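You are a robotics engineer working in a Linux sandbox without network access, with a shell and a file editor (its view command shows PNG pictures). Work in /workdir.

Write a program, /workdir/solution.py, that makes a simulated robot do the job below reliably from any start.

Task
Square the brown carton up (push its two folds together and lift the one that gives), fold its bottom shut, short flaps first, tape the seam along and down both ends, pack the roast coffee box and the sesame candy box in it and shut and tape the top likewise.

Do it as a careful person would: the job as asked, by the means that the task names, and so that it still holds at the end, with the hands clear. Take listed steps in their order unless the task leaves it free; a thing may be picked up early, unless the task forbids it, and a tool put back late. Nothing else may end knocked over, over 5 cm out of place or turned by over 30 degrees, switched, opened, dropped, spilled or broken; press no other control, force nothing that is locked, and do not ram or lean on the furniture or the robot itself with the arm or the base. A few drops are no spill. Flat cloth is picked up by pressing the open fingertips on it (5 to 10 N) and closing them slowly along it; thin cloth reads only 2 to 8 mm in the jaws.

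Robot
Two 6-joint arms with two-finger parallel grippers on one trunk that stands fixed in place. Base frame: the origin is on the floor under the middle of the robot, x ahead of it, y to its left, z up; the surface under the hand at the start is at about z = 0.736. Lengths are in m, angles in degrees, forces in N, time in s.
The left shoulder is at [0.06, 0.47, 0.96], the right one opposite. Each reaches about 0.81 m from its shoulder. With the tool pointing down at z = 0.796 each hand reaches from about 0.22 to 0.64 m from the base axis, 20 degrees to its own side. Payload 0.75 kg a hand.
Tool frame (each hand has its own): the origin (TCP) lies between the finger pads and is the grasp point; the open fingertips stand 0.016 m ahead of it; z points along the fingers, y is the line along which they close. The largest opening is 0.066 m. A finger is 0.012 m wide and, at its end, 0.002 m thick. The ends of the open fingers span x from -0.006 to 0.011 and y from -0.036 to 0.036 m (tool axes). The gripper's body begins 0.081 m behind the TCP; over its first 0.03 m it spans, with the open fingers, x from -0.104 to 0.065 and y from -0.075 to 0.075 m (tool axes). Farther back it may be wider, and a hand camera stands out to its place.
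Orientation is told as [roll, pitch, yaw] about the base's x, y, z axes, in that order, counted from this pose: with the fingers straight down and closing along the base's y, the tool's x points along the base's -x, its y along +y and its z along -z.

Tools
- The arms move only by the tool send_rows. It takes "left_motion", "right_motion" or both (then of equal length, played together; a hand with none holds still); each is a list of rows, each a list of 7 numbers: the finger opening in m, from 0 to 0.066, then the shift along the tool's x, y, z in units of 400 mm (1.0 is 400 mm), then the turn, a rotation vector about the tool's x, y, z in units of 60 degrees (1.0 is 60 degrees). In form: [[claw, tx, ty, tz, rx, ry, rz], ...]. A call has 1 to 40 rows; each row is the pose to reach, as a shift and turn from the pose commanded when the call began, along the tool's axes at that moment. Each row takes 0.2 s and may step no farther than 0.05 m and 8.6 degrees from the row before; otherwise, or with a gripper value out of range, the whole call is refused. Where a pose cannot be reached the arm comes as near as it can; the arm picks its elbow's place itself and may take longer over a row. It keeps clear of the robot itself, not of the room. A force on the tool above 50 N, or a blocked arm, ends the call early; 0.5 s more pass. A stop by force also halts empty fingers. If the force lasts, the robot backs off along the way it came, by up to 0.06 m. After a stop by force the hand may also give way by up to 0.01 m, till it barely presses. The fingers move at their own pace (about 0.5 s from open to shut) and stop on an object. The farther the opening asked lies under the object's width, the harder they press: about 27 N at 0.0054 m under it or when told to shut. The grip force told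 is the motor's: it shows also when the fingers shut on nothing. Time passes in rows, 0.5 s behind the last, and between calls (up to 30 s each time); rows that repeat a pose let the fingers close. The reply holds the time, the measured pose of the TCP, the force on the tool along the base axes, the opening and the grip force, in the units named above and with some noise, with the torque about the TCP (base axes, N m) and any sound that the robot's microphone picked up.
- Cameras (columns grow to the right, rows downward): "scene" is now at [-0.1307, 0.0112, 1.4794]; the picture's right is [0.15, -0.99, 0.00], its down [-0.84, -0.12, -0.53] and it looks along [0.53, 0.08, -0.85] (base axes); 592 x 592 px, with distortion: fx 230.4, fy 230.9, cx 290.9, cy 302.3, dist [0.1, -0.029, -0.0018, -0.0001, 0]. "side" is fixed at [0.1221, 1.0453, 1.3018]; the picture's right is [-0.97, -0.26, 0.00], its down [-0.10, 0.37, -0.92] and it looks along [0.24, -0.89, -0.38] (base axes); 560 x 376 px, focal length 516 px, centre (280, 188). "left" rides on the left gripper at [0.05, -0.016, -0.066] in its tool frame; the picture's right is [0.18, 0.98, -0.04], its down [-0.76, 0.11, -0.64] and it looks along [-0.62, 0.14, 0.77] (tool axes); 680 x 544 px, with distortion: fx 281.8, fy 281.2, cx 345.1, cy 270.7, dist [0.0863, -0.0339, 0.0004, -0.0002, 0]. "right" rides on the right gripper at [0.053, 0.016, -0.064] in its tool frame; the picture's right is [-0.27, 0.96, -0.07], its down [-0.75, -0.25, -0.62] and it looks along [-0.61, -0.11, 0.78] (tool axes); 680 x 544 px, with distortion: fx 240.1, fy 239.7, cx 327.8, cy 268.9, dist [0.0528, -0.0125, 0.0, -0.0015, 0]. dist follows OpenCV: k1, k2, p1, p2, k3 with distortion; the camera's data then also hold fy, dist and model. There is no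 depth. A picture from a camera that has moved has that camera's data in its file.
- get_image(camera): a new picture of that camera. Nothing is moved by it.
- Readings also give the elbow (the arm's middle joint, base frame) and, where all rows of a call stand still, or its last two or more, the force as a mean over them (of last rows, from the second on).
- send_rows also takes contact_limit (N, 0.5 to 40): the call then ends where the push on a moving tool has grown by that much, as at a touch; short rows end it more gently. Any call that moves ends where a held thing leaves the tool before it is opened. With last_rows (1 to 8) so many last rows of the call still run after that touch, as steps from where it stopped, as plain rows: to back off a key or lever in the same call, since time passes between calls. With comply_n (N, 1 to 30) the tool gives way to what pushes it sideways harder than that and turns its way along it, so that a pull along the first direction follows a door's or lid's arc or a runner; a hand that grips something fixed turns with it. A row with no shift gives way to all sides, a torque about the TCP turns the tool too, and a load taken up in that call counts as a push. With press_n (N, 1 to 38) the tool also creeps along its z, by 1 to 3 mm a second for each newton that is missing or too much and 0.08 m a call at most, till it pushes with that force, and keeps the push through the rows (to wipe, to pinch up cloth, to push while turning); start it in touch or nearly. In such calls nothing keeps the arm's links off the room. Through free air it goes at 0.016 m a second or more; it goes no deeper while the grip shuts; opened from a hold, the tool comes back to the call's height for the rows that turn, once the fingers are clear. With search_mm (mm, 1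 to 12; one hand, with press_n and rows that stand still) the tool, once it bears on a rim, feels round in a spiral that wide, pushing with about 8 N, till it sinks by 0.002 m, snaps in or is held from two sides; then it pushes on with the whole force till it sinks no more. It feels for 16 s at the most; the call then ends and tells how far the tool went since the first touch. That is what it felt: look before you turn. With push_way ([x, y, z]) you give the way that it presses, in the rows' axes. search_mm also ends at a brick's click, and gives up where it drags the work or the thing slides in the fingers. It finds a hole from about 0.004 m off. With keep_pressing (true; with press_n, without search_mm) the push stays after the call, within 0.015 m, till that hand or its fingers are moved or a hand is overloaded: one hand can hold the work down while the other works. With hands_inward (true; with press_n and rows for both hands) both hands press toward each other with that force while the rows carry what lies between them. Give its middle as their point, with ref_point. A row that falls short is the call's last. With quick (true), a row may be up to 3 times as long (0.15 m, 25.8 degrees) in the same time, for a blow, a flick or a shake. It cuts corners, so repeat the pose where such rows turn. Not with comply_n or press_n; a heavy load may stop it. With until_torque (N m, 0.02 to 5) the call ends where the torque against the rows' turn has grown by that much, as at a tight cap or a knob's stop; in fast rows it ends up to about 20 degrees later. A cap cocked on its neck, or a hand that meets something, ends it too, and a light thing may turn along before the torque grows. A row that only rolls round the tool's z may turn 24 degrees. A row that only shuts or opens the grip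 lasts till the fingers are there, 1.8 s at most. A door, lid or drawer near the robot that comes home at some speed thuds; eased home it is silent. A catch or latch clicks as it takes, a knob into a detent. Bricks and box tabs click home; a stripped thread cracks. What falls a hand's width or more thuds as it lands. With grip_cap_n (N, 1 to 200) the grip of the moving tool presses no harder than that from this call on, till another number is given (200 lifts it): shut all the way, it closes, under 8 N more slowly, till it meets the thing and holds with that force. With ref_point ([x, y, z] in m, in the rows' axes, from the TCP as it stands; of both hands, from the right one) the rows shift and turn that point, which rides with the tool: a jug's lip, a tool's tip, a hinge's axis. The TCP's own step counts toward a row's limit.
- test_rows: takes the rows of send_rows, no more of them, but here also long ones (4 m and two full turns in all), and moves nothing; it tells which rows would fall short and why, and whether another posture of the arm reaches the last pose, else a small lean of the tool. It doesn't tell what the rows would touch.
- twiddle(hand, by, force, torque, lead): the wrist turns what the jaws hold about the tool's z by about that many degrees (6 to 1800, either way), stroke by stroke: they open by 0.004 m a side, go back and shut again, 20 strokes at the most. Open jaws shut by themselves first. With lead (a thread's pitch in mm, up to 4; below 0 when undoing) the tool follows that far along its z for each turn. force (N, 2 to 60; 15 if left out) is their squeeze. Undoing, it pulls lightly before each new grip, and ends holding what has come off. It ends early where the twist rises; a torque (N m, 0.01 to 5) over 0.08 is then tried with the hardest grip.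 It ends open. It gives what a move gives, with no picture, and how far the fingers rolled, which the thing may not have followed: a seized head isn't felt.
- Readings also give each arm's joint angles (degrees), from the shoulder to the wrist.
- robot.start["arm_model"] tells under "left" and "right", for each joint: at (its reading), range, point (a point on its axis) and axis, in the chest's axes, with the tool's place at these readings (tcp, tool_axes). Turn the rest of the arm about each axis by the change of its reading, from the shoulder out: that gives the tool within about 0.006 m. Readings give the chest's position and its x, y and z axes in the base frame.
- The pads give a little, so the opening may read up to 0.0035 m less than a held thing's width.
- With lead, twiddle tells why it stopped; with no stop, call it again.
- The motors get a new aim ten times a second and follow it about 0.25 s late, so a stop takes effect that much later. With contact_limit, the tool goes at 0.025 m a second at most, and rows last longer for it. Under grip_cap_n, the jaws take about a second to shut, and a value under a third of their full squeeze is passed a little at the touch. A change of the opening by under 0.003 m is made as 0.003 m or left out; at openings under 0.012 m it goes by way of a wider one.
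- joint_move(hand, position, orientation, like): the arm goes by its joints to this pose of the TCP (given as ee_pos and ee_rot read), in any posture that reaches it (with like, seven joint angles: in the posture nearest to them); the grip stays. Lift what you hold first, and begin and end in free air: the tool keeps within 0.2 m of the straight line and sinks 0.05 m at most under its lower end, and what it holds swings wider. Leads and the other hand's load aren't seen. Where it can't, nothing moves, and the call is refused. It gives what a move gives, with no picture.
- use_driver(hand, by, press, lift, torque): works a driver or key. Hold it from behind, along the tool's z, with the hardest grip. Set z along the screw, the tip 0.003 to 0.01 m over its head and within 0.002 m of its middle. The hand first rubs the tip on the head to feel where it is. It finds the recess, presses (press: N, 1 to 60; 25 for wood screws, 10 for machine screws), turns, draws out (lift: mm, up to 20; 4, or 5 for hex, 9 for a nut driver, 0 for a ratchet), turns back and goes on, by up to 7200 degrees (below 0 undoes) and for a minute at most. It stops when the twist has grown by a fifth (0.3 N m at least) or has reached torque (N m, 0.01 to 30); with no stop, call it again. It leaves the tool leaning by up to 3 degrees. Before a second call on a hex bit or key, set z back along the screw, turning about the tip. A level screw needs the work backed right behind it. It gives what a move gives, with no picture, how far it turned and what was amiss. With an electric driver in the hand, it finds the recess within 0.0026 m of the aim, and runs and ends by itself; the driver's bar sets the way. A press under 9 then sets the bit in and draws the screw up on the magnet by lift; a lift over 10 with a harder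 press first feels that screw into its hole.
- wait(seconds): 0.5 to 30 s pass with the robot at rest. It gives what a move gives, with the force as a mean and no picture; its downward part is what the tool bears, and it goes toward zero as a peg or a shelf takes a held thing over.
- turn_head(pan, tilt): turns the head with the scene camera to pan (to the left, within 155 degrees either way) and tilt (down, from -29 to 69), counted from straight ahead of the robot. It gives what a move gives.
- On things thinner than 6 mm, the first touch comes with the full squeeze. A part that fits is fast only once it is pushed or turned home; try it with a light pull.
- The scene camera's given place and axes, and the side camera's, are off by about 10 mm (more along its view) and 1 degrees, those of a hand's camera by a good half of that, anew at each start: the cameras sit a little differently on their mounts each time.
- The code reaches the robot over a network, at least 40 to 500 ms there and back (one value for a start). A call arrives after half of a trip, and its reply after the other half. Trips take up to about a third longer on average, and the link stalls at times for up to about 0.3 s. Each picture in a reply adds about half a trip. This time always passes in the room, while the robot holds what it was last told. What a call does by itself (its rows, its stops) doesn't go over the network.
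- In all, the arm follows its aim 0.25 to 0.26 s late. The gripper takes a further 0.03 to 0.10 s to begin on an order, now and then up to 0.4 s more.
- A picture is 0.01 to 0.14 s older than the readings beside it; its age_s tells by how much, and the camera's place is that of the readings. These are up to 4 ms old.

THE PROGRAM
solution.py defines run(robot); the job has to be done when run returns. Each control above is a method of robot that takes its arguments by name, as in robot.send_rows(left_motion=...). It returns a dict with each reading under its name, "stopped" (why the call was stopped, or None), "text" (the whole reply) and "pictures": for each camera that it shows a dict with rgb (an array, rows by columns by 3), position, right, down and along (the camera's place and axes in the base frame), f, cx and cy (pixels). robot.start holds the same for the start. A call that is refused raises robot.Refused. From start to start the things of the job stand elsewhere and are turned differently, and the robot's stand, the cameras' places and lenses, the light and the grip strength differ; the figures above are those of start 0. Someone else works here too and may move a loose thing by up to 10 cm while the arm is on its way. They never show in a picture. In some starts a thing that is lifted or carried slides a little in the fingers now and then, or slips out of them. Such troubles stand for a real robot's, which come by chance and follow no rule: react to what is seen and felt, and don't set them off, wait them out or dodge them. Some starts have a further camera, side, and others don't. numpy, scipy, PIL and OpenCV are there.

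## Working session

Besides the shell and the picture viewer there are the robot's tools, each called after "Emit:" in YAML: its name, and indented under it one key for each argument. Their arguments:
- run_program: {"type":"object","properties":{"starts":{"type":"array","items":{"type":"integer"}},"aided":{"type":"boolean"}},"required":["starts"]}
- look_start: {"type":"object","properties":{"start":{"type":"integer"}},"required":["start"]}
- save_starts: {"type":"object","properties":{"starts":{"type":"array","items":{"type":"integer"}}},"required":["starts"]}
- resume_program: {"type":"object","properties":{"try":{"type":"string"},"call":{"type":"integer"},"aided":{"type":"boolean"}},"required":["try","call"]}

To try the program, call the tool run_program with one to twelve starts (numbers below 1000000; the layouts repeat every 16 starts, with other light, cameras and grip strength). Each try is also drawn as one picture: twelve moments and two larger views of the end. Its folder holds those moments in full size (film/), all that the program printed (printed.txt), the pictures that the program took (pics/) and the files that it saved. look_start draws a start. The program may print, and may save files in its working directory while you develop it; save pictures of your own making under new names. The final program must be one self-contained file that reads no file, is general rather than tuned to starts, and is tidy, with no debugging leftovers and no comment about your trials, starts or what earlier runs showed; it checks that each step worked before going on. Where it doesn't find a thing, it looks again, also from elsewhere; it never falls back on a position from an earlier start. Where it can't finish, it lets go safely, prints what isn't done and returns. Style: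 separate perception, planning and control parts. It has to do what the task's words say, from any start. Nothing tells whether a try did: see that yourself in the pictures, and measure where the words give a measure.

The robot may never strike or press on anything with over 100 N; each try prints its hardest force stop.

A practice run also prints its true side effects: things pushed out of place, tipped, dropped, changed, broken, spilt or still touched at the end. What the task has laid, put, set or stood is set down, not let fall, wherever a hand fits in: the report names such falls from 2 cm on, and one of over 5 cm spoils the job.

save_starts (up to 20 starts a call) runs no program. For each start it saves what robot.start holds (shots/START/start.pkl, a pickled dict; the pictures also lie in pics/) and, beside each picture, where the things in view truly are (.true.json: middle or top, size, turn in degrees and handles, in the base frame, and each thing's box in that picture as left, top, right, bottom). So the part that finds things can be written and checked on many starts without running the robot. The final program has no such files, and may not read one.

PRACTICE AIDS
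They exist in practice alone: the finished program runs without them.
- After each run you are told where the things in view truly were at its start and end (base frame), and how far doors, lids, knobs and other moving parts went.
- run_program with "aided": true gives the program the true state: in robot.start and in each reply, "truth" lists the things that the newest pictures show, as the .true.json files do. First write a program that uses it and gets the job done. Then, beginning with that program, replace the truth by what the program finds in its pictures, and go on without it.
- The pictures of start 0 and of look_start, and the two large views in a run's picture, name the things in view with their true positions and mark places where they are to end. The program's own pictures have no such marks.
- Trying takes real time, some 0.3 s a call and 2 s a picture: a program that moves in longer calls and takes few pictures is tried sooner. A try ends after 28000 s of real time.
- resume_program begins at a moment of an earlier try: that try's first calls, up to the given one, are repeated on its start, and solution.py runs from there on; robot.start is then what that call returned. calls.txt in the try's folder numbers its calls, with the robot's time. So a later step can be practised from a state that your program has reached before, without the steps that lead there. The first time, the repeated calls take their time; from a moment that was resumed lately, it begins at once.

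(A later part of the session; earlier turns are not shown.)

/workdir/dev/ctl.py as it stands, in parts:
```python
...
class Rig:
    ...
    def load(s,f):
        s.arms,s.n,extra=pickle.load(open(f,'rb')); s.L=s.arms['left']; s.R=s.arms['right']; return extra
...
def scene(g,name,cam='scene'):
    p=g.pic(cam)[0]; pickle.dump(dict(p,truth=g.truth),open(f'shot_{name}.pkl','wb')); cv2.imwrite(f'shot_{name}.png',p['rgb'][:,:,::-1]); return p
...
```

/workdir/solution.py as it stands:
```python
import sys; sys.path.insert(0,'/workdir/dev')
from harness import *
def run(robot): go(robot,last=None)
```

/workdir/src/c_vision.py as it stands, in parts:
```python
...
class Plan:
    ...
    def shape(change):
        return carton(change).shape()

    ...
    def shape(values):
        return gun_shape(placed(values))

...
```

View /tmp/m.png

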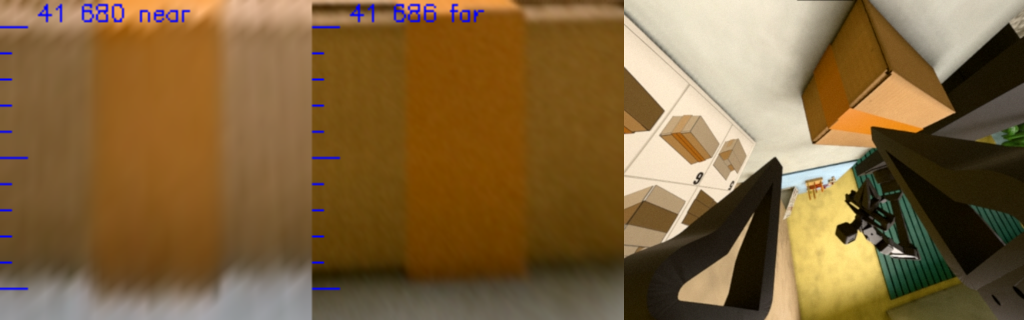

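```bash
cd /workdir && python3 - <<'EOF'
import cv2,glob,numpy as np
def last(r,k=-1): return cv2.imread(sorted(glob.glob(f'/workdir/runs/{r}/pics/*scene.png'))[k])
a=last('092_start49')[110:470,110:500]; c=cv2.imread('/workdir/runs/092_start58/film/11_1068s.png'); h,w=c.shape[:2]; c=cv2.resize(c[int(.2*h):int(.6*h),int(.3*w):int(.8*w)],(450,360),interpolation=cv2.INTER_CUBIC)
cv2.imwrite('/tmp/m.png',cv2.resize(np.hstack([a,c]),None,fx=1.35,fy=1.35))
EOF
awk '$1>=304 && $1<=314' runs/092_start58/log.txt | cut -c1-150 | grep lay_; awk '$1>=640 && $1<=645' runs/092_start58/log.txt | cut -c1-150 | grep lay_;  awk '$1>=344 && $1<=352' runs/092_start49/log.txt | cut -c1-150
```

```text
  304 503s [roll:625<lay_strip:643<tape:693] r [ 517 -113 1108] lag[ 4 -7 -2] F[ 6 -1 -7] g22.3 nose[114   5   4]
  305 504s [roll:625<lay_strip:643<tape:693] r [ 513 -108 1114] lag[  8 -12  -5] F[ 4 -1 -4] g22.3 nose[108   9  10]
  306 505s [roll:625<lay_strip:643<tape:693] r [ 510 -105 1119] lag[ 10 -15  -8] F[ 1 -2 -4] g22.3 nose[101  11  16]
  307 506s [roll:625<lay_strip:646<tape:693] r [ 493  -98 1119] lag[ 15 -15  -7] F[7 5 4] g22.0 nose[82  8 16]
  308 507s [roll:625<lay_strip:648<tape:693] r [ 486  -95 1119] lag[ 11 -12  -3] F[7 4 4] g22.0 nose[76  7 16]
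  309 509s [roll:625<lay_strip:649<tape:693] r [ 466  -88 1119] lag[ 3 -3 -3] F[7 3 7] g22.0 nose[55  3 15]
  310 511s [roll:625<lay_strip:650<tape:693] r [ 432  -69 1119] lag[ 2 -2 -3] F[5 2 8] g22.0 nose[16  3 15]
  311 514s [lay_strip:652<tape:693] l [331 -31 943] lag[ 2  3 -3] F[ 2 -2 -3] g65.9
  312 514s [lay_strip:653<tape:693] l [329 -31 971] lag[ 3  2 -1] F[ 0  0 -3] g65.9
  313 518s [lay_strip:654<tape:693] l [410  12 958] lag[-1  1  0] F[-5  3  0] g0.0
  314 519s [lay_strip:655<tape:693] l [408  12 938] lag[1 1 0] F[0 0 5] g0.0
  640 1062s [roll:625<lay_strip:640<tape:693] r [ 518 -114 1014] lag[ 4 -4  4] F[11  2 -5] g22.3 nose[118   2 -15]
  641 1064s [roll:625<lay_strip:643<tape:693] r [ 515 -111 1025] lag[ 3 -6  1] F[ 6 -3 -8] g22.3 nose[115   4  -4]
  642 1064s [roll:625<lay_strip:643<tape:693] r [ 514 -111 1027] lag[ 3 -6  1] F[ 6 -2 -8] g22.7 nose[114   4  -2]
  643 1065s [roll:625<lay_strip:643<tape:693] r [ 514 -111 1033] lag[ 3 -6 -1] F[ 5 -2 -7] g22.7 nose[114   4   3]
  644 1066s [roll:625<lay_strip:643<tape:693] r [ 509 -105 1042] lag[  9 -12  -8] F[ 4 -1 -6] g22.7 nose[105   9  13]
  645 1068s [roll:625<lay_strip:646<tape:693] r [ 504 -109 1043] lag[ 1 -2 -8] F[11  1  0] g22.7 nose[107   4  13]
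  344 570s [roll:625<lay_strip:666<tape:693] r [ 174   64 1012] lag[-3  1  3] F[-6  4 -2] g22.6 nose[-119   -1  -33]
  345 571s [roll:625<lay_strip:669<tape:693] r [ 204   50 1037] lag[-5  2  2] F[-4 10 -5] g22.6 nose[-117   -1  -36]
  346 574s [lay_strip:674<tape:693] r [ 150   33 1116] lag[ 0 -2 -2] F[ 0  0 -7] g22.6 nose[-161  -38   42]
  347 577s [lay_strip:675<tape:693] l [413  15 941] lag[-2  0 -4] F[-1  2 -2] g0.0
  348 578s [lay_strip:676<tape:693] l [ 400   85 1005] lag[-2 -1  4] F[ 4 -4  0] g0.0
  351 590s [swing:126<travel:133<return_gun:599] r [ 514 -523  904] lag[0 0 0] F[ 1 -1  0] g0.0 nose[ 473 -296   33]
351 Trying again, because stopped in row 6 (right hand): the held thing left the tool; the com
  352 591s [clear_hand:796<let_go:813<tape:694] l [ 398   87 1000] lag[ 1 -1  2] F[ 3 -2  2] g0.0
```

View /tmp/m.png

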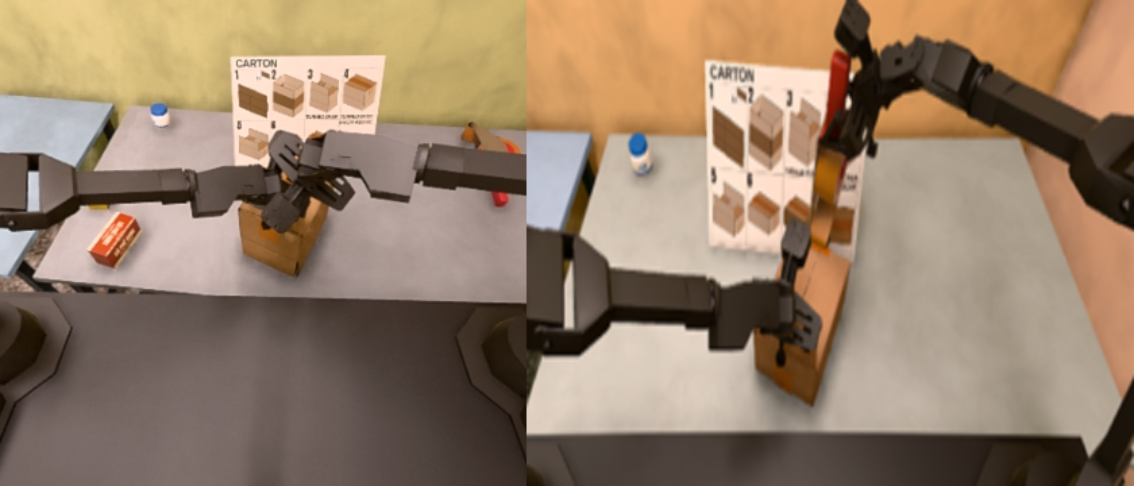

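```bash
cd /workdir/dev && grep "see_gun" ../runs/092_start49/log.txt | cut -c1-150 | sed -n 4,10p; grep -n "def find_gun" -A26 ../src/c_vision.py | cut -d- -f2-; python3 - <<'EOF'
from harness import *
import glob
ims=[]
for f in sorted(glob.glob('/workdir/runs/092_start49/v*_gun.pkl'))[2:5]:
    D=pickle.load(open(f,'rb')); t=D['truth'].get('red tape gun'); print(f[-12:],t and {k:t[k] for k in('centre','yaw','tilt','handles')})
P=sorted(glob.glob('/workdir/runs/092_start49/pics/*.png')); print([p.split('/')[-1][:-4] for p in P[-52:-36]])
last=None
for f in sorted(glob.glob('/workdir/runs/092_start58/v*.pkl')):
    t=pickle.load(open(f,'rb'))['truth'].get('carton leaflet')
    if t and t['centre']!=last: last=t['centre']; print(f[-16:],last,t.get('size'),t.get('tilt'))
EOF
```

```text
383 see_gun [restore_gun:609<tape:694] FAILED (the tape gun is not to be seen) guess  sup [0.25, 0.67, 0.5, 0.0, 0.64, 0.5] 2.5s
413 see_gun [restore_gun:609<tape:694] FAILED (the tape gun is not to be seen) guess  sup [0.43, 0.5, 0.43, 0.0, 0.56, 0.25] 2.8s
438 see_gun [restore_gun:609<tape:690] FAILED (the tape gun is not to be seen) guess  sup [0.39, 0.0, 0.56, 0.0] 2.0s
455 see_gun [restore_gun:609<tape:690] FAILED (the tape gun is not to be seen) guess  sup [0.0, 0.0, 0.56, 0.0] 2.1s
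305:def find_gun(views, bench, last=None):
    """The base of the tape gun lying on the bench, or None; it is sought by its colours, and where it was last."""
    first = views[0]
    red = first.warm & (first.warmth > 0.6) & (first.hue > 0.7)
    orange = first.warm & (first.warmth > 1.0) & (first.hue < 0.62)

    def radius(x, y):
        return np.hypot(x - ROLL[0], y - ROLL[1])

    def handle(x, y):
        return (np.abs(x + 0.088) < 0.065) & (np.abs(y + 0.0175) < 0.012)

    def shape(values):
        return gun_shape(placed(values))

    layers = [(first.votes(red), lambda x, y: (radius(x, y) < 0.033) | handle(x, y)),
              (first.votes(orange), lambda x, y: np.abs(radius(x, y) - 0.048) < 0.007)]
    x, y, angle = Plan(first, bench + 0.05).match(layers, range(-180, 180, 8))
    starts = [settle([first], shape, (x, y, bench, angle), (0.01, 0.01, 0, 5))]
    if last is not None:
        starts.append((*last[:2, 3], bench, heading(last)))
    best = max((fit(views, shape, start, (0.02, 0.02, 0, 5), 4) for start in starts), key=lambda result: result.good * result.points)
    return placed(best.values) if best.good else None


def find_held_gun(views, guess):
    """The base of the gun in the hand, where it may have slid and swung between the fingers, or None."""
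v301_gun.pkl {'centre': [0.488, -0.407, 0.772], 'yaw': 14.0, 'tilt': 0, 'handles': [[0.401, -0.446, 0.772]]}
held_gun.pkl {'centre': [0.518, -0.262, 1.083], 'yaw': -108.0, 'tilt': 86, 'handles': [[0.505, -0.248, 1.176]]}
v383_gun.pkl None
['213_left', '214_right', '225_scene', '230_scene', '231_left', '232_right', '244_scene', '247_scene', '248_right', '285_scene', '286_left', '302_scene', '326_scene', '329_scene', '332_scene', '333_right']
t58/v073_box.pkl [0.656, -0.028, 0.877] [0.42, 0.193, 0.265] 0
t58/v584_gun.pkl [0.659, -0.027, 0.877] [0.42, 0.193, 0.265] 0
```

```bash
cd /workdir/dev && python3 - <<'EOF'
import cv2,glob,numpy as np
P=[p for p in sorted(glob.glob('/workdir/runs/092_start49/pics/*.png')) if int(p.split('/')[-1][:3])>380]; print([p.split('/')[-1][:-4] for p in P[:14]])
S=[cv2.resize(cv2.imread(p)[170:340,370:560],(400,358),interpolation=cv2.INTER_CUBIC) for p in P if 'scene' in p][0:4:2]; R=[cv2.resize(cv2.imread(p),(448,358)) for p in P if 'right' in p][:1]
cv2.imwrite('/tmp/m.png',np.hstack(S+R))
EOF
awk '$1>=573 && $1<=582' ../runs/092_start58/log.txt | cut -c1-150
```

```text
['395_scene', '399_scene', '402_scene', '403_left', '406_scene', '407_left', '411_scene', '412_right', '415_scene', '416_right', '425_scene', '429_scene', '432_scene', '433_left']
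  573 941s [roll:625<lay_strip:646<tape:693] r [ 502 -109 1045] lag[ 2 -3 -8] F[11  1  0] g22.3 nose[106   4  12]
573 Trying again, because the roller is caught at the carton's edge
  574 942s [clear_hand:796<let_go:813] r [ 504 -109 1049] lag[-2  0 -5] F[ 0  0 -7] g22.0 nose[108   7  17]
  575 943s [clear_hand:798<let_go:813] r [ 504 -110 1078] lag[-1  1 -3] F[ 0  1 -8] g22.0 nose[109   5  46]
  576 949s [swing:126<travel:133<return_gun:599] r [ 457 -454  812] lag[2 1 2] F[ 1  1 -2] g22.0 nose[ 412 -355  -26]
  577 951s [return_gun:600<clear_hand:800<let_go:813] r [ 459 -454  780] lag[0 2 0] F[-3 -1  1] g22.0 nose[ 414 -356  -56]
  578 952s [return_gun:600<clear_hand:800<let_go:813] r [ 461 -453  765] lag[-2  0 -1] F[-4 -2  2] g22.0 nose[ 415 -353  -70]
  579 953s [release_gun:528<return_gun:601<clear_hand:800] r [ 461 -453  765] lag[-2  1  0] F[-2 -2  0] g22.0
  580 954s [release_gun:529<return_gun:601<clear_hand:800] r [ 461 -453  764] lag[-2  1  0] F[-3 -1  2] g49.7
  581 956s [release_gun:530<return_gun:601<clear_hand:800] r [ 460 -454  843] lag[-1  2  1] F[-1  0 -3] g49.7
  582 962s [swing:126<park:137<let_go:818] r [ 358 -545 1125] lag[ 0  1 -2] F[ 1  0 -2] g49.7
```

View /tmp/m.png

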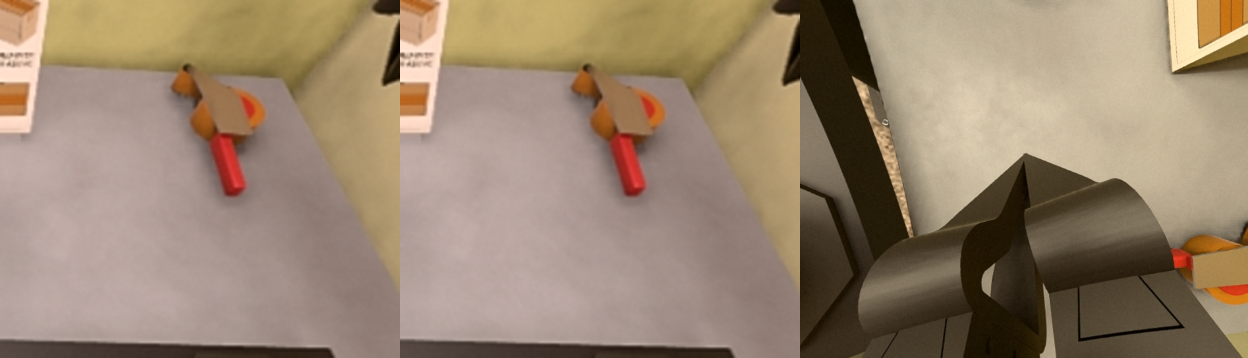

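```bash
cd /workdir && ls src dev && wc -l src/*.py && cat dev/ed.py && cat dev/mk.sh
```

```text
dev:
__pycache__
a_geometry.py
allstarts.py
ba.py
boxcand.py
build.sh
cal1.pkl
cal13.pkl
calstudy.py
cam.py
coll.py
ctl.py
dry.py
dry2.py
dryall.sh
ed.py
ends.py
fine.py
fitmodel.py
fitmodel2.py
fitsag.py
handview.py
harness.py
kin.py
lc.sh
lg.sh
lib.py
mk.sh
mkcal.py
mont.py
reachmap.py
rebox.py
rec.py
recarton.py
regun.py
regun2.py
regun3.py
roller.py
seal.py
steps.py
stiff.py
strips.py
t_cal.py
t_cal2.py
t_grasp.py
t_gun.py
t_lay.py
t_occ.py
t_spot.py
wl.py

src:
a_geometry.py
b_shapes.py
c_vision.py
d_calibration.py
e_planning.py
f_poses.py
g_control.py
h_job.py
   231 src/a_geometry.py
   152 src/b_shapes.py
   428 src/c_vision.py
    51 src/d_calibration.py
   197 src/e_planning.py
   270 src/f_poses.py
   288 src/g_control.py
   863 src/h_job.py
  2480 total
import glob
def sub(a,b,n=1):
    fs=[f for f in sorted(glob.glob('/workdir/src/[a-z]_*.py')) if a in open(f).read()]; c=sum(open(f).read().count(a) for f in fs)
    assert c and (n==0 or c==n),(c,a)
    for f in fs: s=open(f).read(); open(f,'w').write(s.replace(a,b))
def func(name,text):
    """replace a whole def/class by name"""
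    import re
    hits=[]
    for f in sorted(glob.glob('/workdir/src/[a-z]_*.py')):
        L=open(f).read().split('\n')
        hits+=[(f,i) for i,l in enumerate(L) if re.match(r'\s*(def|class) '+name+r'\b',l) and len(l)-len(l.lstrip())<=4]
    assert len(hits)==1,(name,hits)
    f,i=hits[0]; L=open(f).read().split('\n'); ind=len(L[i])-len(L[i].lstrip()); j=i+1
    while j<len(L) and (not L[j].strip() or len(L[j])-len(L[j].lstrip())>ind): j+=1
    if text:
        while not L[j-1].strip(): j-=1
    open(f,'w').write('\n'.join(L[:i]+(text.strip('\n').split('\n') if text else [])+L[j:]))
#!/bin/bash
# usage: mk.sh "resume='056_start1/cal',last='room'"
cat > /workdir/solution.py <<EOT
import sys; sys.path.insert(0,'/workdir/dev')
from harness import *
def run(robot): go(robot,$1)
EOT
```

```bash
cd /workdir && grep -n "def \|^class " src/h_job.py
```

```text
18:def require(condition, complaint):
23:def close_to(a, b, distance, angle):
27:class Workshop:
30:    def __init__(self, robot):
38:    def things(self, *but):
47:    def views_of(self, name, *arms):
50:    def glances(self, name, arms):
67:    def viewpoints(self, arm, target, nearest, count):
71:    def seek(self, name, find, arms):
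77:    def see_flat(self, *arms):
82:    def see_carton(self, guess, spread, *arms, resting=True):
88:    def see_box(self, name, *arms):
92:    def see_gun(self, *arms):
96:    def map_room(self, view, bench):
99:    def survey(self, view, bench):
109:    def swing(self, arm, goal, grip=None):
116:        def allowed(q):
119:        def clearances(spheres):
129:    def travel(self, arm, *poses, grip=None):
135:    def park(self, *arms):
140:class Job(Workshop):
143:    def __init__(self, robot):
150:    def calibrate(self):
179:    def choose_places(self):
189:    def make_room(self):
197:    def grasps(self, arm, name, grips):
201:    def take_box(self, arm, name, grips):
223:    def release_box(self, arm):
229:    def put_box(self, arm, places):
232:        def reachable(base):
245:    def set_aside(self, name):
257:    def span(self):
260:    def slide_flat(self, goal, offset):
267:        def at(stage, out, height, force=0):
271:        def clamped():
294:    def lay_out(self):
303:    def squeeze_folds(self, offset):
313:        def at(out, height, force=0, corner=2):
334:    def open_up(self):
351:    def stand_up(self):
358:        def tool(share, lift):
383:    def pinch(self, *arms):
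389:    def take_flaps(self, spread, ways):
402:    def square_up(self):
407:        def carry(*stages):
426:    def splay(self, place):
431:        def way(side, angle):
434:        def bend(*angles):
448:    def fold_short_flaps(self):
469:    def fold_long_flaps(self):
473:        def way(carton):
504:    def fold(self):
511:    def grip_gun(self, grip):
524:    def release_gun(self, base):
532:    def drag_gun(self, goal):
546:    def slide_gun(self, goal):
560:    def lift_gun(self):
576:    def bring_gun(self):
584:    def hold_gun(self, grip):
589:    def see_held_gun(self):
594:    def return_gun(self):
604:    def restore_gun(self):
616:    def lay_strip(self):
621:        def tool(along, height, tilt=0):
624:        def roll(along, height, tilt, push):
627:        def roller():
678:    def hold_seam(self):
686:    def tape(self):
697:    def check_seal(self):
712:    def push_over_to_left(self):
723:    def turn_over(self):
728:        def way(side):
746:    def pack(self, name):
760:        def tool(height, along=entry, lean=0):
778:    def is_packed(self, name):
786:    def tidy_up(self):
793:    def clear_hand(self, arm):
809:    def let_go(self, *arms):
820:    def attempt(self, step, *arguments):
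832:    def steps(self):
852:def run(robot):
```

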